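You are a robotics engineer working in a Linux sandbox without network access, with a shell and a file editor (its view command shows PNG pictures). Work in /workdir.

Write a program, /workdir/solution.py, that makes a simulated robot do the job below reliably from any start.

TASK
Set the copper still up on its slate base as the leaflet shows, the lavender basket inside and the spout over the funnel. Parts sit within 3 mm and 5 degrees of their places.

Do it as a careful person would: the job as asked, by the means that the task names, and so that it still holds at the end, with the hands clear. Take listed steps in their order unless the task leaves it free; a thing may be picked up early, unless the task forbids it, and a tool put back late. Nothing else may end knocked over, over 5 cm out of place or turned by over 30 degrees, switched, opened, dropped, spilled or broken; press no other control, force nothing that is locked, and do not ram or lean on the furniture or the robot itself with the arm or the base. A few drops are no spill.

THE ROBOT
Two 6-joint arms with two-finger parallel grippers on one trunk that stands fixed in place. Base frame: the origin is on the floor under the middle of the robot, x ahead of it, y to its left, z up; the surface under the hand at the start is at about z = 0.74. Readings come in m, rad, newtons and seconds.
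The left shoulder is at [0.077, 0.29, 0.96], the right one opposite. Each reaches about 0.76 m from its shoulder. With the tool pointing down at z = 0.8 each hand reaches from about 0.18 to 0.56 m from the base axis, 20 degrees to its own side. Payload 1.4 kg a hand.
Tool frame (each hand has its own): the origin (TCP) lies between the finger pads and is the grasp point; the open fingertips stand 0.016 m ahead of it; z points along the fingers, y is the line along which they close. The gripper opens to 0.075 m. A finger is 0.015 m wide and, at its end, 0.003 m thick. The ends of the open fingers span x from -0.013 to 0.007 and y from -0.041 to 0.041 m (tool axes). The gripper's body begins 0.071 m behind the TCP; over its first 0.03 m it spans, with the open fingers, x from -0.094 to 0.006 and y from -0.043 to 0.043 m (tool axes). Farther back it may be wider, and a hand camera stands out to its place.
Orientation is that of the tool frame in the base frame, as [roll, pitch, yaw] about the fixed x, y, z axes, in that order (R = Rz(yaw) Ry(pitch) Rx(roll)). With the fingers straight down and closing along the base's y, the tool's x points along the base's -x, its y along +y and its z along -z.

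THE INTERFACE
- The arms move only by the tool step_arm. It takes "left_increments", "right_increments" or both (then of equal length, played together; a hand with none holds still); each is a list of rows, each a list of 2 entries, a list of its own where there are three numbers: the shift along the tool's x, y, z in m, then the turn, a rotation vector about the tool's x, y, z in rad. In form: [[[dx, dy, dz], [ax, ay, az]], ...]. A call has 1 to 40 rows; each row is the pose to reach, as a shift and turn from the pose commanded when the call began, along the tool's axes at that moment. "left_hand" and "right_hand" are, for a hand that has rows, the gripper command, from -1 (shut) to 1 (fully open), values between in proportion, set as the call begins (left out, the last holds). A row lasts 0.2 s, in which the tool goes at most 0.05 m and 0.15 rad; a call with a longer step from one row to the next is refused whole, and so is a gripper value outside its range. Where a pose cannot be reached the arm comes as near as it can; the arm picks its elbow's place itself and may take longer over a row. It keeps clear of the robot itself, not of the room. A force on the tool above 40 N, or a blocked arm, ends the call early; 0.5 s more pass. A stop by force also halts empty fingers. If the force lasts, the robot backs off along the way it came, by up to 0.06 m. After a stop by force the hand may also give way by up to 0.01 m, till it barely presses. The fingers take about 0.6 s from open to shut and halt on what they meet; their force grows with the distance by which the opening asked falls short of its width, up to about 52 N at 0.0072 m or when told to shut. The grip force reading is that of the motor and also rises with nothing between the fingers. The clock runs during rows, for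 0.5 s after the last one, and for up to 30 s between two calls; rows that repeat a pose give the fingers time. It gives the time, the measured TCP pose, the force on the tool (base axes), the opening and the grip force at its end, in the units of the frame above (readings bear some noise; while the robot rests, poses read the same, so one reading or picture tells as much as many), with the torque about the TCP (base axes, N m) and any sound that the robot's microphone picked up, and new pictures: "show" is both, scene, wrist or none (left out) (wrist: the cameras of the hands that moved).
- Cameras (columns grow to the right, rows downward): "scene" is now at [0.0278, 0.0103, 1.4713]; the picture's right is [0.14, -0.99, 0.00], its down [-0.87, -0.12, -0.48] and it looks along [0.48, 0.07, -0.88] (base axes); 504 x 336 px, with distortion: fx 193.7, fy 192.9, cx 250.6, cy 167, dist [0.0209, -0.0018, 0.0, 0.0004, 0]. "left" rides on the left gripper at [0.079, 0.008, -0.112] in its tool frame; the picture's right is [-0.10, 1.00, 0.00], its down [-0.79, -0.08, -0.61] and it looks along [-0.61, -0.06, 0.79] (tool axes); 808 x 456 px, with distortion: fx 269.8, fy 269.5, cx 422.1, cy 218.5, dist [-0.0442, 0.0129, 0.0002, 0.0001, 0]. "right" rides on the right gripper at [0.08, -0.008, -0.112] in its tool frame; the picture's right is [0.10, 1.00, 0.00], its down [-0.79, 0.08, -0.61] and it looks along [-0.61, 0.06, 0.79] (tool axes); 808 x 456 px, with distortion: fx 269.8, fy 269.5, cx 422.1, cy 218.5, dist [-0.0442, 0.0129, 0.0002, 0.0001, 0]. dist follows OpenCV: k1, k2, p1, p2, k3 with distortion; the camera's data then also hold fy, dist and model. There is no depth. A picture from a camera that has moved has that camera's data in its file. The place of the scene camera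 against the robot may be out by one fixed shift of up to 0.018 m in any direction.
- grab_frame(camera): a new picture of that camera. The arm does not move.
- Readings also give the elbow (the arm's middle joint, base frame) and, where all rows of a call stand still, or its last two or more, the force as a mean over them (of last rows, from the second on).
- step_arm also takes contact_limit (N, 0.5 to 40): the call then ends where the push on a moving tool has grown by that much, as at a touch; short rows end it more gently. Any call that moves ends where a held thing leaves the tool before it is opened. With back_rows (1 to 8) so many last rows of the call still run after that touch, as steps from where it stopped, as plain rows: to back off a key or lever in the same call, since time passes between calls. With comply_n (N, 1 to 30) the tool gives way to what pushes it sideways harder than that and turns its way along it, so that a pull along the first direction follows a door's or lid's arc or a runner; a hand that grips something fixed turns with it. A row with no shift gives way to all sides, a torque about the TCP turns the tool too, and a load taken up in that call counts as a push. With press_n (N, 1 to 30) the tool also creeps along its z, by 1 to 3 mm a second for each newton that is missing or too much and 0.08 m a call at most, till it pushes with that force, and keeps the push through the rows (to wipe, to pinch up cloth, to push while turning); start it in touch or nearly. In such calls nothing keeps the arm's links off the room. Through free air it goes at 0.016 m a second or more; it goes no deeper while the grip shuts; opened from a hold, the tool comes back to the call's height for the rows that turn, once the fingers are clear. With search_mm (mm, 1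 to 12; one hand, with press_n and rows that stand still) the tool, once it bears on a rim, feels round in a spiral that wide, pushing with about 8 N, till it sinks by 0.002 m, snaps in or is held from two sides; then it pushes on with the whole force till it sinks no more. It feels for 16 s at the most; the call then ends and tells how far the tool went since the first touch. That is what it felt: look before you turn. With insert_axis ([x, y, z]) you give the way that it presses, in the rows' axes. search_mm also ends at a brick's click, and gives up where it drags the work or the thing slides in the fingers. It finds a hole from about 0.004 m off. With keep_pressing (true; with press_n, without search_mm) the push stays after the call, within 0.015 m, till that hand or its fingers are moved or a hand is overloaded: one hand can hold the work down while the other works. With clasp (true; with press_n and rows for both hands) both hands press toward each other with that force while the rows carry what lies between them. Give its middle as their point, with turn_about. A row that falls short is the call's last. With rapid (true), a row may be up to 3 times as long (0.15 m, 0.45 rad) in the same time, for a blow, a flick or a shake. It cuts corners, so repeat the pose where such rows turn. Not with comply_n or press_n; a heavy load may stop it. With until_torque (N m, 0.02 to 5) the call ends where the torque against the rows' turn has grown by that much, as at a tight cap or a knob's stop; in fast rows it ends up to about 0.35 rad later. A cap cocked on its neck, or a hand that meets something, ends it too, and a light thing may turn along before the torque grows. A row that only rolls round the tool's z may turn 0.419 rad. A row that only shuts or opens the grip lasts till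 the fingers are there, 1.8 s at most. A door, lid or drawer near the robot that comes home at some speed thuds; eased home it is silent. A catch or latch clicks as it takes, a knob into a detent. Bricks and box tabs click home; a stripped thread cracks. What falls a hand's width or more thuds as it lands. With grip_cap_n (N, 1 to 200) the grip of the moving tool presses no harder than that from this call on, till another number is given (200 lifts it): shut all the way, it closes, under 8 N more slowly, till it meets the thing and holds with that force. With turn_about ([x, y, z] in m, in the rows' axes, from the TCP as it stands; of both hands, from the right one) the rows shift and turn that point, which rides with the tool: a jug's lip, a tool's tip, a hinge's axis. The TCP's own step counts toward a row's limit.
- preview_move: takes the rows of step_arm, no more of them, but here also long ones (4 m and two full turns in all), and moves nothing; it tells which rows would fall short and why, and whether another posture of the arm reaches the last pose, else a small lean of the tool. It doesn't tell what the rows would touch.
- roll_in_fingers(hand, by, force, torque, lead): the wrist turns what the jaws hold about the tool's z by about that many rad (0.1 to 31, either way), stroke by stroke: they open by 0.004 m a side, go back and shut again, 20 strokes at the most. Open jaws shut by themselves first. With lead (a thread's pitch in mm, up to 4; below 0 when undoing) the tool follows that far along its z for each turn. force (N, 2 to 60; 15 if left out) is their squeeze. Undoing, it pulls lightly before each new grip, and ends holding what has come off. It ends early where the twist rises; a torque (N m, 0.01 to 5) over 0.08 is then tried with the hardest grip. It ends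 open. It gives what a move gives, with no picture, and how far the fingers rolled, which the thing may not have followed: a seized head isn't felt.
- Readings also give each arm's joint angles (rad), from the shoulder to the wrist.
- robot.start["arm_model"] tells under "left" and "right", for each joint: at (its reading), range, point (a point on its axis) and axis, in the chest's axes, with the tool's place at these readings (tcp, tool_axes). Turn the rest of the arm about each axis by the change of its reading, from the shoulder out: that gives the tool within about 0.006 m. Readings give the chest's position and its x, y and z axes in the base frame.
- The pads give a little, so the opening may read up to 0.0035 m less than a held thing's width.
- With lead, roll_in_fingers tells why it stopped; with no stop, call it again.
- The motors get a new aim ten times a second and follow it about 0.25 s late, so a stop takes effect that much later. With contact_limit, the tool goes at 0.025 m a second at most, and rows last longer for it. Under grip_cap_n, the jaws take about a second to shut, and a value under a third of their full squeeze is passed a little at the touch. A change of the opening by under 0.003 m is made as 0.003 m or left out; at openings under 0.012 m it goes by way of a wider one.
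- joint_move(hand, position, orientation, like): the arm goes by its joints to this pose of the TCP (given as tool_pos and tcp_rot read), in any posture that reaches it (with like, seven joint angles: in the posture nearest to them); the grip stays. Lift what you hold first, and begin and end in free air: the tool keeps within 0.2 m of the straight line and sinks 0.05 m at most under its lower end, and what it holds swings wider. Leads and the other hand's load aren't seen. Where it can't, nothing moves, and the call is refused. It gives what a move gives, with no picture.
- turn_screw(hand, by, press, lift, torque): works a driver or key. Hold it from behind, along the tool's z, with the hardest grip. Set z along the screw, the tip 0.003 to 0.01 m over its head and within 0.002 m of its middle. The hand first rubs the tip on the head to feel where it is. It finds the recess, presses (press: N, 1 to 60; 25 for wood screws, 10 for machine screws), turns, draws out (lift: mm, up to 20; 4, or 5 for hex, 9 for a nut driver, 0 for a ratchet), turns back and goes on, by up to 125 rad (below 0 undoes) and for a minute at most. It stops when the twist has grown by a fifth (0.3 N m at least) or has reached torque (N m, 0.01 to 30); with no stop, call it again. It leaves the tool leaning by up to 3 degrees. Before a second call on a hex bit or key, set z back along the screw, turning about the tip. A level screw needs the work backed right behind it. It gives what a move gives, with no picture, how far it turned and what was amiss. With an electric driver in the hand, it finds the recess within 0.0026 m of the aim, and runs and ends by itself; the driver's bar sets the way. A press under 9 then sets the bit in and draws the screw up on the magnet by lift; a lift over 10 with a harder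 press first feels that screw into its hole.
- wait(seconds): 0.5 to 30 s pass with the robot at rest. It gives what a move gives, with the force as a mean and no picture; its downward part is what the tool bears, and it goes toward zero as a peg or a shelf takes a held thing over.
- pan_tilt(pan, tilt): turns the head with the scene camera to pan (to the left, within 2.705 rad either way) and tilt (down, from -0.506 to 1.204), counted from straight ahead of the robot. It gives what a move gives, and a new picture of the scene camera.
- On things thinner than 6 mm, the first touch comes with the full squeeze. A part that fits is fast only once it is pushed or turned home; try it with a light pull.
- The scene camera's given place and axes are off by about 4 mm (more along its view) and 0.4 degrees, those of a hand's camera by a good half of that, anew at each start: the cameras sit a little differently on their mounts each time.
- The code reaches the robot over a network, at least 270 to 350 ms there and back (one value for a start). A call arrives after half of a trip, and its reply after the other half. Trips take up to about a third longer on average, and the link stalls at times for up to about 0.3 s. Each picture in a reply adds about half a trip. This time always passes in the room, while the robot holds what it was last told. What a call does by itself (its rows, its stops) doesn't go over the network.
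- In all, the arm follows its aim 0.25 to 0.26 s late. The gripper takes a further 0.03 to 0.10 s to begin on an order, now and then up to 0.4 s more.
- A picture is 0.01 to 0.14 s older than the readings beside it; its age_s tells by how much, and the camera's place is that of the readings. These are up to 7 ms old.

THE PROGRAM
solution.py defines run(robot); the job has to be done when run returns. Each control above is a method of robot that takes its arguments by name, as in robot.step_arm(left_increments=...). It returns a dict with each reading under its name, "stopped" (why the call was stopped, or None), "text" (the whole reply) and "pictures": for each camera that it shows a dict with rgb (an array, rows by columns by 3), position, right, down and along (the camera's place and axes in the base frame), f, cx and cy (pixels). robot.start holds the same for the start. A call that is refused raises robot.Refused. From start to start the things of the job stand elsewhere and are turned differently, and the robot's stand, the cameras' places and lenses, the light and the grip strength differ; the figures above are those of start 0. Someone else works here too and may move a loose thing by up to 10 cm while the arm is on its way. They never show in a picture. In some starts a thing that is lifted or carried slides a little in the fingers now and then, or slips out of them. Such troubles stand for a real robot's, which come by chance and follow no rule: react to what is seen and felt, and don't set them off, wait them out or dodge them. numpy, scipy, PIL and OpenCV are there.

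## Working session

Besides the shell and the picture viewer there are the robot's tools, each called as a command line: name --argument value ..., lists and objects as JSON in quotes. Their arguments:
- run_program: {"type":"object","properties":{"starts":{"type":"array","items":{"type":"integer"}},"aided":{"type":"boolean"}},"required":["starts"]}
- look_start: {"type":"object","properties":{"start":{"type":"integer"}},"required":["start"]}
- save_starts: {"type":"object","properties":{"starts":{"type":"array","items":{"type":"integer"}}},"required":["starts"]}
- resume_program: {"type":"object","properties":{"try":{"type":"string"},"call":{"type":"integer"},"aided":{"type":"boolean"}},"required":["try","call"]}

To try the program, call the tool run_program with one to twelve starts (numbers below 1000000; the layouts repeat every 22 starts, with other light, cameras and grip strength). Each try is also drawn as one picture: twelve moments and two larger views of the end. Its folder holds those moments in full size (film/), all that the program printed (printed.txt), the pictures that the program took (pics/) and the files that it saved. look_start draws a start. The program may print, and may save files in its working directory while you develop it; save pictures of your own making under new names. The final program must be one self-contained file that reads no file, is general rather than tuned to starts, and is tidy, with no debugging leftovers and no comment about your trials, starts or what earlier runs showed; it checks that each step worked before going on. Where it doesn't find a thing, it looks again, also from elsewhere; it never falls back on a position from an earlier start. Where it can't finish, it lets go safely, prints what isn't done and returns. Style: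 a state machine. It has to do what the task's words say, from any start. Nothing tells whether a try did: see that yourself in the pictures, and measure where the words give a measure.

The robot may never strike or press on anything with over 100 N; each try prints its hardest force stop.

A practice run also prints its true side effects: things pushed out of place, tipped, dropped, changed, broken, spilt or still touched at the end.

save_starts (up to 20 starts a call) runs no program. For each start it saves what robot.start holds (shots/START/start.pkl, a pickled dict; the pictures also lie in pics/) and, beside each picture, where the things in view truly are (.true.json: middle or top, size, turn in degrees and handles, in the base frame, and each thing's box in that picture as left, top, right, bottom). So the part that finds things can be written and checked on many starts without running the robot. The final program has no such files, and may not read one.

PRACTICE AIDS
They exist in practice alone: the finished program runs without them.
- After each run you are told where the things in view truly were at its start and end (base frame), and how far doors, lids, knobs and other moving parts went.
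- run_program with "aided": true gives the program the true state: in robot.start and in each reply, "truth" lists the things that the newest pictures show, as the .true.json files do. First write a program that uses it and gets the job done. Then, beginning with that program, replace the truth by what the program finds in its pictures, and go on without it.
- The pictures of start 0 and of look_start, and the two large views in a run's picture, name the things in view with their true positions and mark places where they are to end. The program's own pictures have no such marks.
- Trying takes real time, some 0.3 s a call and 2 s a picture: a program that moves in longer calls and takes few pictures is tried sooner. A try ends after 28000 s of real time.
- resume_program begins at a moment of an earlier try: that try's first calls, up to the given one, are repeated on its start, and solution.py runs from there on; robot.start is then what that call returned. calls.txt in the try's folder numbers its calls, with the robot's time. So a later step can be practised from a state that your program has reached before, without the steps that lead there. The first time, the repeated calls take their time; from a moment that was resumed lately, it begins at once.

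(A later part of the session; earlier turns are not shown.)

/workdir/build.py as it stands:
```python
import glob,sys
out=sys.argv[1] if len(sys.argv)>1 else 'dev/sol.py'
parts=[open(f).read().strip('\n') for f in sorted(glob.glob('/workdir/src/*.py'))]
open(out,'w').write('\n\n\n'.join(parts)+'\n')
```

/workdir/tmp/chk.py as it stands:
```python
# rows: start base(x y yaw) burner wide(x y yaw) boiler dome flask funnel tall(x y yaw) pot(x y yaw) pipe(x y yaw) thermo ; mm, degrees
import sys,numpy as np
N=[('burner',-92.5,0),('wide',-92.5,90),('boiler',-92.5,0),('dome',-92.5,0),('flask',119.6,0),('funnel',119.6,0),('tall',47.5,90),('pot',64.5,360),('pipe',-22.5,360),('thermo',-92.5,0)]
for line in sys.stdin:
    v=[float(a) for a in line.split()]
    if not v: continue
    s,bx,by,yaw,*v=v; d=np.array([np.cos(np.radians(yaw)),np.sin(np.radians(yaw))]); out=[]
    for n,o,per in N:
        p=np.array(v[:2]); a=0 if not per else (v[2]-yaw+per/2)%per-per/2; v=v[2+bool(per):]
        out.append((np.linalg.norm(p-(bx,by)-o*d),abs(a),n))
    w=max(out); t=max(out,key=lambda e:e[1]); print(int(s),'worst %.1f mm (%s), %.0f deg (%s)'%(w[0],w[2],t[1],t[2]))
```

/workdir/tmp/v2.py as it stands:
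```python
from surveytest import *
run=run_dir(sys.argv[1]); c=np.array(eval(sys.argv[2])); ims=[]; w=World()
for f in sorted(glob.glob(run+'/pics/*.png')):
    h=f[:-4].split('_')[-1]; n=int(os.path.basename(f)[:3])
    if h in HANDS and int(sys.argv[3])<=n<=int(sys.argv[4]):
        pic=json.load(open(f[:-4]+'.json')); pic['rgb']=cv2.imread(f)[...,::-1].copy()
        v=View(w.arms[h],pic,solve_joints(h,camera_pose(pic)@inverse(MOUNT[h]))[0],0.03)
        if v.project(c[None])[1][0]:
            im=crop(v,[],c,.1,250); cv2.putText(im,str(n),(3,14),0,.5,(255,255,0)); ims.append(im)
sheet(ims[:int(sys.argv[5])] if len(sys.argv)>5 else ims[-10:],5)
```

View /workdir/runs/034_start1014/film.png

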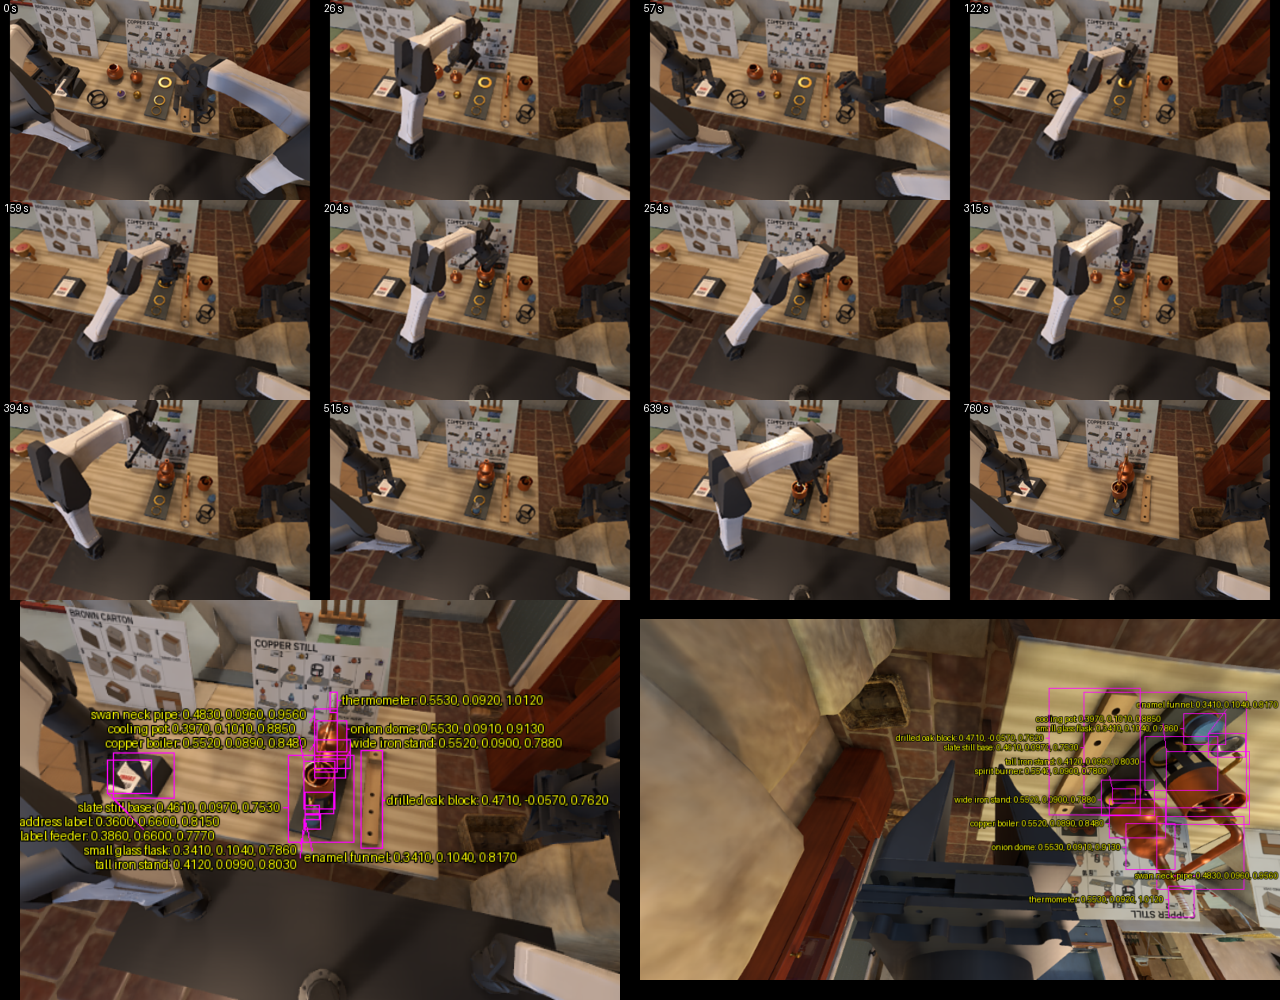

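run_program --starts '[1017,1018,1019,1020,1021,1022,1023,1024,1025]'

```text
start 1017: the program ran to its end; ended at 589 s after 254 calls; force stops 0; side effects: none; picture: runs/035_start1017/film.png
truly, at the start (base frame, m): slate still base middle [0.39, -0.042, 0.753], turned -93.0 degrees; spirit burner middle [0.443, 0.171, 0.762], turned 166.0 degrees; wide iron stand middle [0.374, 0.317, 0.77], turned 95.0 degrees; copper boiler middle [0.528, 0.329, 0.778], turned -62.0 degrees; lavender basket middle [0.56, 0.0, 0.769], turned -40.0 degrees; onion dome middle [0.556, 0.189, 0.781], turned -97.0 degrees; small glass flask middle [0.272, -0.108, 0.768], turned -105.0 degrees; enamel funnel middle [0.272, 0.11, 0.757], turned -24.0 degrees; tall iron stand middle [0.375, -0.374, 0.785], turned 16.0 degrees; cooling pot middle [0.571, -0.391, 0.785], turned 139.0 degrees; swan neck pipe middle [0.503, -0.269, 0.786], turned -180.0 degrees; thermometer middle [0.503, -0.146, 0.749], turned -176.0 degrees; drilled oak block middle [0.436, -0.269, 0.762], turned -180.0 degrees; address label middle [0.31, 0.46, 0.815], turned -90.0 degrees
truly, at the end (base frame, m): slate still base middle [0.39, -0.042, 0.753], turned -93.0 degrees; spirit burner middle [0.394, 0.05, 0.78], turned 149.0 degrees; wide iron stand middle [0.394, 0.05, 0.788], turned 88.0 degrees; copper boiler middle [0.394, 0.05, 0.848], turned -94.0 degrees; onion dome middle [0.394, 0.05, 0.913], turned -116.0 degrees; small glass flask middle [0.385, -0.162, 0.786], turned -122.0 degrees; enamel funnel middle [0.385, -0.162, 0.817], turned -57.0 degrees; tall iron stand middle [0.389, -0.09, 0.803], turned 87.0 degrees; cooling pot middle [0.387, -0.106, 0.885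], turned -93.0 degrees; swan neck pipe middle [0.391, -0.019, 0.956], turned -92.0 degrees; thermometer middle [0.394, 0.051, 1.012], turned 144.0 degrees; address label middle [0.31, 0.46, 0.815], turned -90.0 degrees; label feeder middle [0.336, 0.46, 0.777], turned -90.0 degrees; drilled oak block middle [0.436, -0.269, 0.762], turned -180.0 degrees; brown carton right bottom flap middle [0.288, 0.65, 0.744], turned to -0.0 degrees (shut 90.0, open 0.0); brown carton back bottom flap middle [0.284, 0.685, 0.751], turned to 0.0 degrees (shut 90.0, open 0.0)
truly, parts that move: brown carton right bottom flap turns from 90 (shut) to 0 (open) degrees: -0 at the start, -0 to -0 on the way, -0 at the end; brown carton back bottom flap turns from 90 (shut) to 0 (open) degrees: 0 at the start, 0 to 0 on the way, 0 at the end; brown carton right wall turns from 90 (shut) to 0 (open) degrees: 2 at the start, 2 to 2 on the way, 2 at the end; brown carton right top flap turns from 90 (shut) to 0 (open) degrees: -0 at the start, -0 to -0 on the way, -0 at the end; brown carton back top flap turns from 90 (shut) to 0 (open) degrees: 0 at the start, 0 to 0 on the way, 0 at the end; brown carton back wall turns from 90 (shut) to 0 (open) degrees: 178 at the start, 178 to 178 on the way, 178 at the end
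The still is set up.

start 1018: the program ran to its end; ended at 720 s after 295 calls; force stops 0; side effects: none; picture: runs/035_start1018/film.png
truly, at the start (base frame, m): slate still base middle [0.455, -0.102, 0.753], turned -90.0 degrees; spirit burner middle [0.336, -0.104, 0.762], turned -117.0 degrees; wide iron stand middle [0.414, 0.238, 0.77], turned -74.0 degrees; copper boiler middle [0.645, 0.233, 0.778], turned -41.0 degrees; lavender basket middle [0.475, 0.121, 0.769], turned 15.0 degrees; onion dome middle [0.596, 0.037, 0.781], turned -84.0 degrees; small glass flask middle [0.458, -0.415, 0.768], turned -118.0 degrees; enamel funnel middle [0.338, -0.205, 0.757], turned 10.0 degrees; tall iron stand middle [0.358, -0.451, 0.785], turned 1.0 degrees; cooling pot middle [0.622, -0.465, 0.785], turned 109.0 degrees; swan neck pipe middle [0.629, -0.181, 0.75], turned 81.0 degrees; thermometer middle [0.564, -0.192, 0.749], turned -5.0 degrees; drilled oak block middle [0.468, -0.322, 0.762], turned -180.0 degrees; address label middle [0.36, 0.41, 0.815], turned -90.0 degrees
truly, at the end (base frame, m): slate still base middle [0.455, -0.103, 0.753], turned -90.0 degrees; spirit burner middle [0.455, -0.011, 0.78], turned -116.0 degrees; wide iron stand middle [0.454, -0.011, 0.788], turned -90.0 degrees; copper boiler middle [0.454, -0.011, 0.848], turned -75.0 degrees; onion dome middle [0.455, -0.011, 0.913], turned -99.0 degrees; small glass flask middle [0.455, -0.222, 0.786], turned -88.0 degrees; enamel funnel middle [0.455, -0.222, 0.817], turned -3.0 degrees; tall iron stand middle [0.453, -0.15, 0.803], turned 0.0 degrees; cooling pot middle [0.455, -0.167, 0.885], turned -90.0 degrees; swan neck pipe middle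 [0.456, -0.081, 0.956], turned -91.0 degrees; thermometer middle [0.457, -0.011, 1.012], turned 108.0 degrees; address label middle [0.36, 0.41, 0.815], turned -90.0 degrees; label feeder middle [0.386, 0.41, 0.777], turned -90.0 degrees; brown carton back bottom flap middle [0.334, 0.635, 0.751], turned to 0.0 degrees (shut 90.0, open 0.0); drilled oak block middle [0.468, -0.322, 0.762], turned -180.0 degrees; brown carton back wall middle [0.423, 0.635, 0.751], turned to 178.0 degrees (shut 90.0, open 0.0)
truly, parts that move: brown carton back bottom flap turns from 90 (shut) to 0 (open) degrees: 0 at the start, 0 to 0 on the way, 0 at the end; brown carton right bottom flap turns from 90 (shut) to 0 (open) degrees: -0 at the start, -0 to -0 on the way, -0 at the end; brown carton right top flap turns from 90 (shut) to 0 (open) degrees: -0 at the start, -0 to -0 on the way, -0 at the end; brown carton right wall turns from 90 (shut) to 0 (open) degrees: 2 at the start, 2 to 2 on the way, 2 at the end; brown carton back wall turns from 90 (shut) to 0 (open) degrees: 178 at the start, 178 to 178 on the way, 178 at the end
pipe: it is caught on the rim of its seat
The still is set up.

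start 1019: the program ran to its end; ended at 621 s after 260 calls; force stops 0; side effects: none; picture: runs/035_start1019/film.png
truly, at the start (base frame, m): slate still base middle [0.301, 0.053, 0.753], turned -101.0 degrees; spirit burner middle [0.459, 0.13, 0.762], turned 159.0 degrees; wide iron stand middle [0.378, 0.399, 0.77], turned 178.0 degrees; copper boiler middle [0.536, 0.408, 0.778], turned -84.0 degrees; lavender basket middle [0.312, 0.296, 0.769], turned -103.0 degrees; onion dome middle [0.466, 0.271, 0.781], turned -81.0 degrees; small glass flask middle [0.351, -0.281, 0.768], turned -89.0 degrees; enamel funnel middle [0.483, 0.0, 0.757], turned 84.0 degrees; tall iron stand middle [0.245, -0.281, 0.785], turned -175.0 degrees; cooling pot middle [0.457, -0.274, 0.785], turned 173.0 degrees; swan neck pipe middle [0.435, -0.172, 0.786], turned 180.0 degrees; thermometer middle [0.459, -0.117, 0.749], turned -90.0 degrees; drilled oak block middle [0.368, -0.172, 0.762], turned -180.0 degrees; leaflet middle [0.662, -0.077, 0.873], turned -88.0 degrees; address label middle [0.26, 0.56, 0.815], turned -90.0 degrees; label feeder middle [0.286, 0.56, 0.777], turned -90.0 degrees
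truly, at the end (base frame, m): slate still base middle [0.301, 0.053, 0.753], turned -101.0 degrees; wide iron stand middle [0.318, 0.144, 0.788], turned 169.0 degrees; copper boiler middle [0.318, 0.143, 0.848], turned -125.0 degrees; onion dome middle [0.318, 0.144, 0.913], turned -106.0 degrees; small glass flask middle [0.278, -0.065, 0.786], turned -55.0 degrees; enamel funnel middle [0.278, -0.066, 0.817], turned 58.0 degrees; tall iron stand middle [0.291, 0.006, 0.803], turned 169.0 degrees; cooling pot middle [0.288, -0.01, 0.885], turned -101.0 degrees; swan neck pipe middle [0.305, 0.075, 0.956], turned -101.0 degrees; thermometer middle [0.319, 0.144, 1.012], turned 128.0 degrees; address label middle [0.26, 0.56, 0.815], turned -90.0 degrees; label feeder middle [0.286, 0.56, 0.777], turned -90.0 degrees; drilled oak block middle [0.367, -0.172, 0.762], turned -180.0 degrees; brown carton back bottom flap middle [0.234, 0.785, 0.751], turned to 0.0 degrees (shut 90.0, open 0.0); brown carton back wall middle [0.323, 0.785, 0.751], turned to 178.0 degrees (shut 90.0, open 0.0)
truly, parts that move: brown carton right wall turns from 90 (shut) to 0 (open) degrees: 2 at the start, 2 to 2 on the way, 2 at the end; brown carton right bottom flap turns from 90 (shut) to 0 (open) degrees: -0 at the start, -0 to -0 on the way, -0 at the end; brown carton right top flap turns from 90 (shut) to 0 (open) degrees: -0 at the start, -0 to -0 on the way, -0 at the end; brown carton back bottom flap turns from 90 (shut) to 0 (open) degrees: 0 at the start, 0 to 0 on the way, 0 at the end; brown carton back wall turns from 90 (shut) to 0 (open) degrees: 178 at the start, 178 to 178 on the way, 178 at the end
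boiler: the left arm was halted: stopped in row 6 (left hand): the held thing left the tool; the commanded pose is now the measured one
The still is set up.

start 1020: the program ran to its end; ended at 732 s after 263 calls; force stops 0; side effects: none; picture: runs/035_start1020/film.png
truly, at the start (base frame, m): slate still base middle [0.405, -0.052, 0.753], turned -90.0 degrees; spirit burner middle [0.284, -0.132, 0.762], turned -14.0 degrees; wide iron stand middle [0.368, 0.313, 0.77], turned -69.0 degrees; copper boiler middle [0.563, 0.328, 0.778], turned -7.0 degrees; lavender basket middle [0.37, 0.187, 0.769], turned -157.0 degrees; onion dome middle [0.53, 0.186, 0.781], turned -131.0 degrees; small glass flask middle [0.384, -0.375, 0.768], turned -111.0 degrees; enamel funnel middle [0.259, -0.226, 0.752], turned -49.0 degrees; tall iron stand middle [0.293, -0.365, 0.785], turned -92.0 degrees; cooling pot middle [0.551, -0.381, 0.785], turned -21.0 degrees; swan neck pipe middle [0.572, -0.121, 0.75], turned 40.0 degrees; thermometer middle [0.567, -0.094, 0.749], turned -11.0 degrees; drilled oak block middle [0.418, -0.272, 0.762], turned -180.0 degrees
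truly, at the end (base frame, m): slate still base middle [0.405, -0.052, 0.753], turned -90.0 degrees; spirit burner middle [0.406, 0.04, 0.78], turned 1.0 degrees; wide iron stand middle [0.404, 0.04, 0.788], turned -90.0 degrees; copper boiler middle [0.405, 0.039, 0.848], turned -52.0 degrees; onion dome middle [0.405, 0.039, 0.913], turned -148.0 degrees; small glass flask middle [0.404, -0.172, 0.786], turned -80.0 degrees; enamel funnel middle [0.405, -0.173, 0.817], turned -102.0 degrees; tall iron stand middle [0.406, -0.101, 0.803], turned -90.0 degrees; cooling pot middle [0.405, -0.117, 0.885], turned -90.0 degrees; swan neck pipe middle [0.405, -0.03, 0.956], turned -90.0 degrees; thermometer middle [0.405, 0.04, 1.012], turned 132.0 degrees; address label middle [0.31, 0.46, 0.815], turned -90.0 degrees; label feeder middle [0.336, 0.46, 0.777], turned -90.0 degrees; drilled oak block middle [0.418, -0.272, 0.762], turned -180.0 degrees; brown carton right bottom flap middle [0.288, 0.65, 0.744], turned to -0.0 degrees (shut 90.0, open 0.0); brown carton back bottom flap middle [0.284, 0.685, 0.751], turned to 0.0 degrees (shut 90.0, open 0.0)
truly, parts that move: brown carton back bottom flap turns from 90 (shut) to 0 (open) degrees: 0 at the start, 0 to 0 on the way, 0 at the end; brown carton right bottom flap turns from 90 (shut) to 0 (open) degrees: -0 at the start, -0 to -0 on the way, -0 at the end; brown carton right top flap turns from 90 (shut) to 0 (open) degrees: -0 at the start, -0 to -0 on the way, -0 at the end; brown carton right wall turns from 90 (shut) to 0 (open) degrees: 2 at the start, 2 to 2 on the way, 2 at the end; brown carton back wall turns from 90 (shut) to 0 (open) degrees: 178 at the start, 178 to 178 on the way, 178 at the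 end
burner: not where it was: wide stand
burner: not where it was: wide stand
The still is set up.

start 1021: the program ran to its end; ended at 660 s after 267 calls; force stops 0; side effects: none; picture: runs/035_start1021/film.png
truly, at the start (base frame, m): slate still base middle [0.455, -0.002, 0.753], turned -90.0 degrees; spirit burner middle [0.382, 0.234, 0.762], turned -60.0 degrees; wide iron stand middle [0.369, 0.373, 0.77], turned -176.0 degrees; copper boiler middle [0.535, 0.406, 0.778], turned -71.0 degrees; lavender basket middle [0.571, 0.022, 0.769], turned -11.0 degrees; onion dome middle [0.555, 0.226, 0.781], turned 103.0 degrees; small glass flask middle [0.436, -0.342, 0.768], turned 88.0 degrees; enamel funnel middle [0.61, -0.295, 0.757], turned -85.0 degrees; tall iron stand middle [0.322, -0.331, 0.785], turned -84.0 degrees; cooling pot middle [0.704, -0.256, 0.785], turned 83.0 degrees; swan neck pipe middle [0.535, -0.222, 0.786], turned 180.0 degrees; thermometer middle [0.304, -0.137, 0.749], turned -112.0 degrees; drilled oak block middle [0.468, -0.222, 0.762], turned -180.0 degrees; address label middle [0.36, 0.51, 0.815], turned -90.0 degrees; leaflet middle [0.744, 0.105, 0.873], turned -93.0 degrees
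truly, at the end (base frame, m): slate still base middle [0.455, -0.003, 0.753], turned -90.0 degrees; spirit burner middle [0.454, 0.09, 0.78], turned -75.0 degrees; wide iron stand middle [0.455, 0.09, 0.788], turned 180.0 degrees; copper boiler middle [0.455, 0.09, 0.848], turned -116.0 degrees; onion dome middle [0.455, 0.091, 0.913], turned 84.0 degrees; small glass flask middle [0.454, -0.121, 0.786], turned 118.0 degrees; enamel funnel middle [0.455, -0.122, 0.817], turned -55.0 degrees; tall iron stand middle [0.455, -0.05, 0.803], turned -90.0 degrees; cooling pot middle [0.455, -0.066, 0.885], turned -90.0 degrees; swan neck pipe middle [0.455, 0.021, 0.956], turned -90.0 degrees; thermometer middle [0.456, 0.091, 1.012], turned 124.0 degrees; address label middle [0.36, 0.51, 0.815], turned -90.0 degrees; label feeder middle [0.386, 0.51, 0.777], turned -90.0 degrees; drilled oak block middle [0.467, -0.222, 0.762], turned 180.0 degrees; brown carton back bottom flap middle [0.334, 0.735, 0.751], turned to 0.0 degrees (shut 90.0, open 0.0); brown carton back wall middle [0.423, 0.735, 0.751], turned to 178.0 degrees (shut 90.0, open 0.0)
truly, parts that move: brown carton back bottom flap turns from 90 (shut) to 0 (open) degrees: 0 at the start, 0 to 0 on the way, 0 at the end; brown carton right bottom flap turns from 90 (shut) to 0 (open) degrees: -0 at the start, -0 to -0 on the way, -0 at the end; brown carton right top flap turns from 90 (shut) to 0 (open) degrees: -0 at the start, -0 to -0 on the way, -0 at the end; brown carton right wall turns from 90 (shut) to 0 (open) degrees: 2 at the start, 2 to 2 on the way, 2 at the end; brown carton back wall turns from 90 (shut) to 0 (open) degrees: 178 at the start, 178 to 178 on the way, 178 at the end
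The still is set up.

start 1022: the program ran to its end; ended at 621 s after 255 calls; force stops 0; side effects: none; picture: runs/035_start1022/film.png
truly, at the start (base frame, m): slate still base middle [0.355, 0.098, 0.753], turned -90.0 degrees; spirit burner middle [0.367, 0.338, 0.762], turned -25.0 degrees; wide iron stand middle [0.354, 0.459, 0.77], turned 104.0 degrees; copper boiler middle [0.496, 0.481, 0.778], turned -88.0 degrees; lavender basket middle [0.237, 0.235, 0.769], turned 16.0 degrees; onion dome middle [0.49, 0.217, 0.781], turned -165.0 degrees; small glass flask middle [0.329, -0.195, 0.768], turned 0.0 degrees; enamel funnel middle [0.239, -0.032, 0.757], turned -169.0 degrees; tall iron stand middle [0.224, -0.241, 0.785], turned -96.0 degrees; cooling pot middle [0.536, -0.241, 0.785], turned -77.0 degrees; swan neck pipe middle [0.549, -0.136, 0.75], turned 117.0 degrees; thermometer middle [0.193, 0.099, 0.749], turned 119.0 degrees; drilled oak block middle [0.368, -0.122, 0.762], turned -180.0 degrees; leaflet middle [0.657, 0.099, 0.873], turned -90.0 degrees; address label middle [0.26, 0.61, 0.815], turned -90.0 degrees; label feeder middle [0.286, 0.61, 0.777], turned -90.0 degrees
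truly, at the end (base frame, m): slate still base middle [0.355, 0.098, 0.753], turned -90.0 degrees; spirit burner middle [0.355, 0.19, 0.78], turned -55.0 degrees; wide iron stand middle [0.355, 0.189, 0.788], turned 90.0 degrees; copper boiler middle [0.355, 0.189, 0.848], turned -133.0 degrees; onion dome middle [0.355, 0.19, 0.913], turned -166.0 degrees; small glass flask middle [0.354, -0.022, 0.786], turned 15.0 degrees; enamel funnel middle [0.355, -0.022, 0.817], turned 177.0 degrees; tall iron stand middle [0.355, 0.05, 0.803], turned -90.0 degrees; cooling pot middle [0.355, 0.033, 0.885], turned -90.0 degrees; swan neck pipe middle [0.355, 0.12, 0.956], turned -90.0 degrees; thermometer middle [0.355, 0.19, 1.012], turned 63.0 degrees; address label middle [0.26, 0.61, 0.815], turned -90.0 degrees; label feeder middle [0.286, 0.61, 0.777], turned -90.0 degrees; drilled oak block middle [0.368, -0.122, 0.762], turned -180.0 degrees
truly, parts that move: brown carton right bottom flap turns from 90 (shut) to 0 (open) degrees: -0 at the start, -0 to -0 on the way, -0 at the end; brown carton right top flap turns from 90 (shut) to 0 (open) degrees: -0 at the start, -0 to -0 on the way, -0 at the end; brown carton right wall turns from 90 (shut) to 0 (open) degrees: 2 at the start, 2 to 2 on the way, 2 at the end; brown carton back wall turns from 90 (shut) to 0 (open) degrees: 178 at the start, 178 to 178 on the way, 178 at the end; brown carton back top flap turns from 90 (shut) to 0 (open) degrees: 0 at the start, 0 to 0 on the way, 0 at the end
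The still is set up.

start 1023: the program ran to its end; ended at 834 s after 313 calls; force stops 0; side effects: none; picture: runs/035_start1023/film.png
truly, at the start (base frame, m): slate still base middle [0.405, 0.148, 0.753], turned -90.0 degrees; spirit burner middle [0.528, 0.208, 0.762], turned 1.0 degrees; wide iron stand middle [0.341, 0.423, 0.77], turned -118.0 degrees; copper boiler middle [0.522, 0.417, 0.778], turned 135.0 degrees; lavender basket middle [0.455, 0.548, 0.769], turned 178.0 degrees; onion dome middle [0.279, 0.235, 0.781], turned 3.0 degrees; small glass flask middle [0.396, -0.166, 0.768], turned 88.0 degrees; enamel funnel middle [0.294, 0.096, 0.757], turned 148.0 degrees; tall iron stand middle [0.28, -0.179, 0.785], turned -71.0 degrees; cooling pot middle [0.541, -0.214, 0.785], turned 36.0 degrees; swan neck pipe middle [0.574, -0.047, 0.75], turned -64.0 degrees; thermometer middle [0.353, -0.133, 0.749], turned -49.0 degrees; drilled oak block middle [0.422, -0.08, 0.762], turned -179.0 degrees
truly, at the end (base frame, m): slate still base middle [0.405, 0.147, 0.753], turned -90.0 degrees; spirit burner middle [0.404, 0.24, 0.78], turned -4.0 degrees; wide iron stand middle [0.405, 0.24, 0.788], turned 180.0 degrees; copper boiler middle [0.405, 0.24, 0.848], turned 105.0 degrees; onion dome middle [0.405, 0.241, 0.913], turned 17.0 degrees; small glass flask middle [0.405, 0.027, 0.786], turned 118.0 degrees; enamel funnel middle [0.405, 0.028, 0.817], turned 134.0 degrees; tall iron stand middle [0.405, 0.1, 0.803], turned -90.0 degrees; cooling pot middle [0.405, 0.084, 0.885], turned -90.0 degrees; swan neck pipe middle [0.406, 0.171, 0.956], turned -90.0 degrees; thermometer middle [0.406, 0.241, 1.012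], turned -154.0 degrees; address label middle [0.31, 0.66, 0.815], turned -90.0 degrees; label feeder middle [0.336, 0.66, 0.777], turned -90.0 degrees; drilled oak block middle [0.421, -0.08, 0.762], turned -179.0 degrees
truly, parts that move: brown carton right top flap turns from 90 (shut) to 0 (open) degrees: -0 at the start, -0 to -0 on the way, -0 at the end; brown carton right bottom flap turns from 90 (shut) to 0 (open) degrees: -0 at the start, -0 to -0 on the way, -0 at the end; brown carton right wall turns from 90 (shut) to 0 (open) degrees: 2 at the start, 2 to 2 on the way, 2 at the end; brown carton back wall turns from 90 (shut) to 0 (open) degrees: 178 at the start, 178 to 178 on the way, 178 at the end; brown carton back top flap turns from 90 (shut) to 0 (open) degrees: 0 at the start, 0 to 0 on the way, 0 at the end
burner: it is caught on the rim of its seat
wide stand: not where it was: wide stand
The still is set up.

start 1024: the program ran to its end; ended at 673 s after 295 calls; force stops 0; side effects: none; picture: runs/035_start1024/film.png
truly, at the start (base frame, m): slate still base middle [0.403, 0.031, 0.753], turned -92.0 degrees; spirit burner middle [0.266, 0.2, 0.762], turned 64.0 degrees; wide iron stand middle [0.38, 0.331, 0.77], turned -58.0 degrees; copper boiler middle [0.603, 0.391, 0.778], turned 42.0 degrees; lavender basket middle [0.264, 0.069, 0.769], turned -5.0 degrees; onion dome middle [0.544, 0.081, 0.781], turned 4.0 degrees; small glass flask middle [0.583, -0.102, 0.768], turned 28.0 degrees; enamel funnel middle [0.267, -0.05, 0.757], turned 171.0 degrees; tall iron stand middle [0.368, -0.261, 0.785], turned -98.0 degrees; cooling pot middle [0.518, -0.272, 0.785], turned -85.0 degrees; swan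 neck pipe middle [0.485, -0.172, 0.786], turned 180.0 degrees; thermometer middle [0.551, -0.034, 0.749], turned 107.0 degrees; drilled oak block middle [0.418, -0.172, 0.762], turned -180.0 degrees; address label middle [0.31, 0.56, 0.815], turned -90.0 degrees
truly, at the end (base frame, m): slate still base middle [0.403, 0.031, 0.753], turned -92.0 degrees; spirit burner middle [0.406, 0.123, 0.78], turned 63.0 degrees; wide iron stand middle [0.407, 0.123, 0.788], turned -91.0 degrees; copper boiler middle [0.406, 0.123, 0.848], turned 10.0 degrees; onion dome middle [0.406, 0.124, 0.913], turned 4.0 degrees; small glass flask middle [0.399, -0.088, 0.786], turned 40.0 degrees; enamel funnel middle [0.4, -0.089, 0.817], turned 153.0 degrees; tall iron stand middle [0.401, -0.018, 0.803], turned -92.0 degrees; cooling pot middle [0.401, -0.033, 0.885], turned -92.0 degrees; swan neck pipe middle [0.404, 0.054, 0.956], turned -92.0 degrees; thermometer middle [0.406, 0.124, 1.012], turned 100.0 degrees; address label middle [0.31, 0.56, 0.815], turned -90.0 degrees; label feeder middle [0.336, 0.56, 0.777], turned -90.0 degrees; drilled oak block middle [0.417, -0.172, 0.762], turned 180.0 degrees; brown carton right bottom flap middle [0.288, 0.75, 0.744], turned to -0.0 degrees (shut 90.0, open 0.0); brown carton back bottom flap middle [0.284, 0.785, 0.751], turned to 0.0 degrees (shut 90.0, open 0.0)
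truly, parts that move: brown carton right bottom flap turns from 90 (shut) to 0 (open) degrees: -0 at the start, -0 to -0 on the way, -0 at the end; brown carton right top flap turns from 90 (shut) to 0 (open) degrees: -0 at the start, -0 to -0 on the way, -0 at the end; brown carton right wall turns from 90 (shut) to 0 (open) degrees: 2 at the start, 2 to 2 on the way, 2 at the end; brown carton back bottom flap turns from 90 (shut) to 0 (open) degrees: 0 at the start, 0 to 0 on the way, 0 at the end
thermometer: it is caught on the rim of its seat
thermometer: it is caught on the rim of its seat
The still is set up.

start 1025: the program ran to its end; ended at 728 s after 278 calls; force stops 0; side effects: none; picture: runs/035_start1025/film.png
truly, at the start (base frame, m): slate still base middle [0.455, 0.048, 0.753], turned -90.0 degrees; spirit burner middle [0.583, 0.463, 0.762], turned -101.0 degrees; wide iron stand middle [0.382, 0.414, 0.77], turned -18.0 degrees; copper boiler middle [0.569, 0.329, 0.778], turned -61.0 degrees; lavender basket middle [0.314, 0.244, 0.769], turned 22.0 degrees; onion dome middle [0.589, 0.076, 0.781], turned -80.0 degrees; small glass flask middle [0.423, -0.313, 0.768], turned -102.0 degrees; enamel funnel middle [0.315, -0.128, 0.753], turned -30.0 degrees; tall iron stand middle [0.309, -0.272, 0.785], turned 75.0 degrees; cooling pot middle [0.604, -0.332, 0.785], turned -3.0 degrees; swan neck pipe middle [0.57, -0.158, 0.759], turned 80.0 degrees; thermometer middle [0.582, -0.045, 0.749], turned -40.0 degrees; address label middle [0.36, 0.56, 0.815], turned -90.0 degrees; drilled oak block middle [0.467, -0.172, 0.762], turned -180.0 degrees; label feeder middle [0.386, 0.56, 0.777], turned -90.0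 degrees; brown carton right bottom flap middle [0.338, 0.75, 0.744], turned to -0.0 degrees (shut 90.0, open 0.0)
truly, at the end (base frame, m): slate still base middle [0.455, 0.047, 0.753], turned -90.0 degrees; spirit burner middle [0.456, 0.14, 0.78], turned -147.0 degrees; wide iron stand middle [0.456, 0.14, 0.788], turned -90.0 degrees; copper boiler middle [0.455, 0.14, 0.848], turned -91.0 degrees; onion dome middle [0.455, 0.139, 0.913], turned -81.0 degrees; small glass flask middle [0.455, -0.072, 0.786], turned -72.0 degrees; enamel funnel middle [0.454, -0.073, 0.817], turned -75.0 degrees; tall iron stand middle [0.455, 0.0, 0.803], turned 90.0 degrees; cooling pot middle [0.456, -0.017, 0.885], turned -90.0 degrees; swan neck pipe middle [0.455, 0.069, 0.956], turned -90.0 degrees; thermometer middle [0.456, 0.138, 1.012], turned 3.0 degrees; address label middle [0.36, 0.56, 0.815], turned -90.0 degrees; label feeder middle [0.386, 0.56, 0.777], turned -90.0 degrees; drilled oak block middle [0.467, -0.172, 0.762], turned -180.0 degrees; brown carton back bottom flap middle [0.334, 0.785, 0.751], turned to 0.0 degrees (shut 90.0, open 0.0)
truly, parts that move: brown carton right bottom flap turns from 90 (shut) to 0 (open) degrees: -0 at the start, -0 to -0 on the way, -0 at the end; brown carton right top flap turns from 90 (shut) to 0 (open) degrees: -0 at the start, -0 to -0 on the way, -0 at the end; brown carton right wall turns from 90 (shut) to 0 (open) degrees: 2 at the start, 2 to 2 on the way, 2 at the end; brown carton back bottom flap turns from 90 (shut) to 0 (open) degrees: 0 at the start, 0 to 0 on the way, 0 at the end; brown carton back wall turns from 90 (shut) to 0 (open) degrees: 178 at the start, 178 to 178 on the way, 178 at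 the end; brown carton back top flap turns from 90 (shut) to 0 (open) degrees: 0 at the start, 0 to 0 on the way, 0 at the end
wide stand: not where it was: wide stand
The still is set up.
```

```bash
cd /workdir && python tmp/chk.py <<'E'
1017 390 -42 -93 394 50 394 50 88 394 50 394 50 385 -162 385 -162 389 -90 87 387 -106 -93 391 -19 -92 394 51
1018 455 -103 -90 455 -11 454 -11 -90 454 -11 455 -11 455 -222 455 -222 453 -150 0 455 -167 -90 456 -81 -91 457 -11
1019 301 53 -101 318 144 318 144 169 318 143 318 144 278 -65 278 -66 291 6 169 288 -10 -101 305 75 -101 319 144
1020 405 -52 -90 406 40 404 40 -90 405 39 405 39 404 -172 405 -173 406 -101 -90 405 -117 -90 405 -30 -90 405 40
1021 455 -3 -90 454 90 455 90 180 455 90 455 91 454 -121 455 -122 455 -50 -90 455 -66 -90 455 21 -90 456 91
1022 355 98 -90 355 190 355 189 90 355 189 355 190 354 -22 355 -22 355 50 -90 355 33 -90 355 120 -90 355 190
1023 405 147 -90 404 240 405 240 180 405 240 405 241 405 27 405 28 405 100 -90 405 84 -90 406 171 -90 406 241
1024 403 31 -92 406 123 407 123 -91 406 123 406 124 399 -88 400 -89 401 -18 -92 401 -33 -92 404 54 -92 406 124
1025 455 47 -90 456 140 456 140 -90 455 140 455 139 455 -72 454 -73 455 0 90 456 -17 -90 455 69 -90 456 138
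E
echo "(1019 burner not listed: typed as its stand's place; check in pictures)"; ./py tmp/v2.py 035_start1019 '(0.318,0.144,0.79)' 25 135 10
```

```text
1017 worst 1.6 mm (tall), 1 deg (wide)
1018 worst 2.1 mm (thermo), 1 deg (pipe)
1019 worst 1.6 mm (funnel), 0 deg (burner)
1020 worst 1.8 mm (tall), 0 deg (burner)
1021 worst 1.9 mm (flask), 0 deg (burner)
1022 worst 1.5 mm (wide), 0 deg (burner)
1023 worst 1.8 mm (thermo), 0 deg (burner)
1024 worst 1.6 mm (tall), 1 deg (wide)
1025 worst 1.8 mm (thermo), 0 deg (burner)
(1019 burner not listed: typed as its stand's place; check in pictures)
```

View /workdir/tmp/a.png

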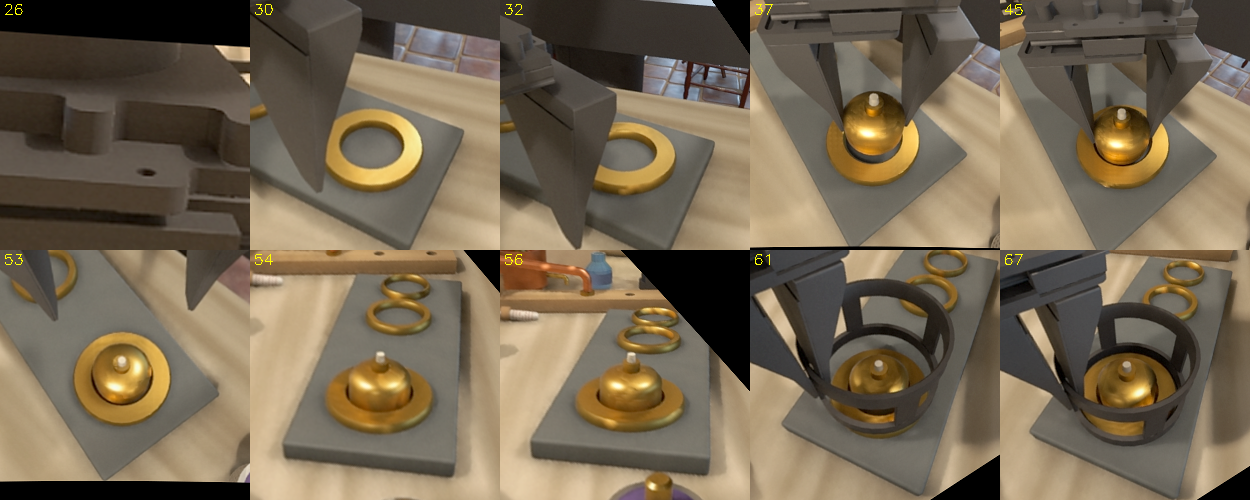

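```bash
cd /workdir && python build.py /tmp/check_build.py && cmp /tmp/check_build.py solution.py && echo same; wc -l solution.py; grep -nE "open\(|pickle|imwrite|truth|\.save\(|np\.load" solution.py; cat tmp/chk.py | head -80; ls
```

```text
same
2594 solution.py
# rows: start base(x y yaw) burner wide(x y yaw) boiler dome flask funnel tall(x y yaw) pot(x y yaw) pipe(x y yaw) thermo ; mm, degrees
import sys,numpy as np
N=[('burner',-92.5,0),('wide',-92.5,90),('boiler',-92.5,0),('dome',-92.5,0),('flask',119.6,0),('funnel',119.6,0),('tall',47.5,90),('pot',64.5,360),('pipe',-22.5,360),('thermo',-92.5,0)]
for line in sys.stdin:
    v=[float(a) for a in line.split()]
    if not v: continue
    s,bx,by,yaw,*v=v; d=np.array([np.cos(np.radians(yaw)),np.sin(np.radians(yaw))]); out=[]
    for n,o,per in N:
        p=np.array(v[:2]); a=0 if not per else (v[2]-yaw+per/2)%per-per/2; v=v[2+bool(per):]
        out.append((np.linalg.norm(p-(bx,by)-o*d),abs(a),n))
    w=max(out); t=max(out,key=lambda e:e[1]); print(int(s),'worst %.1f mm (%s), %.0f deg (%s)'%(w[0],w[2],t[1],t[2]))
__pycache__
build.py
dev
fk
lg
mk
pics
py
rp
runs
shots
solution.py
src
st
start0
tb
tmp
```

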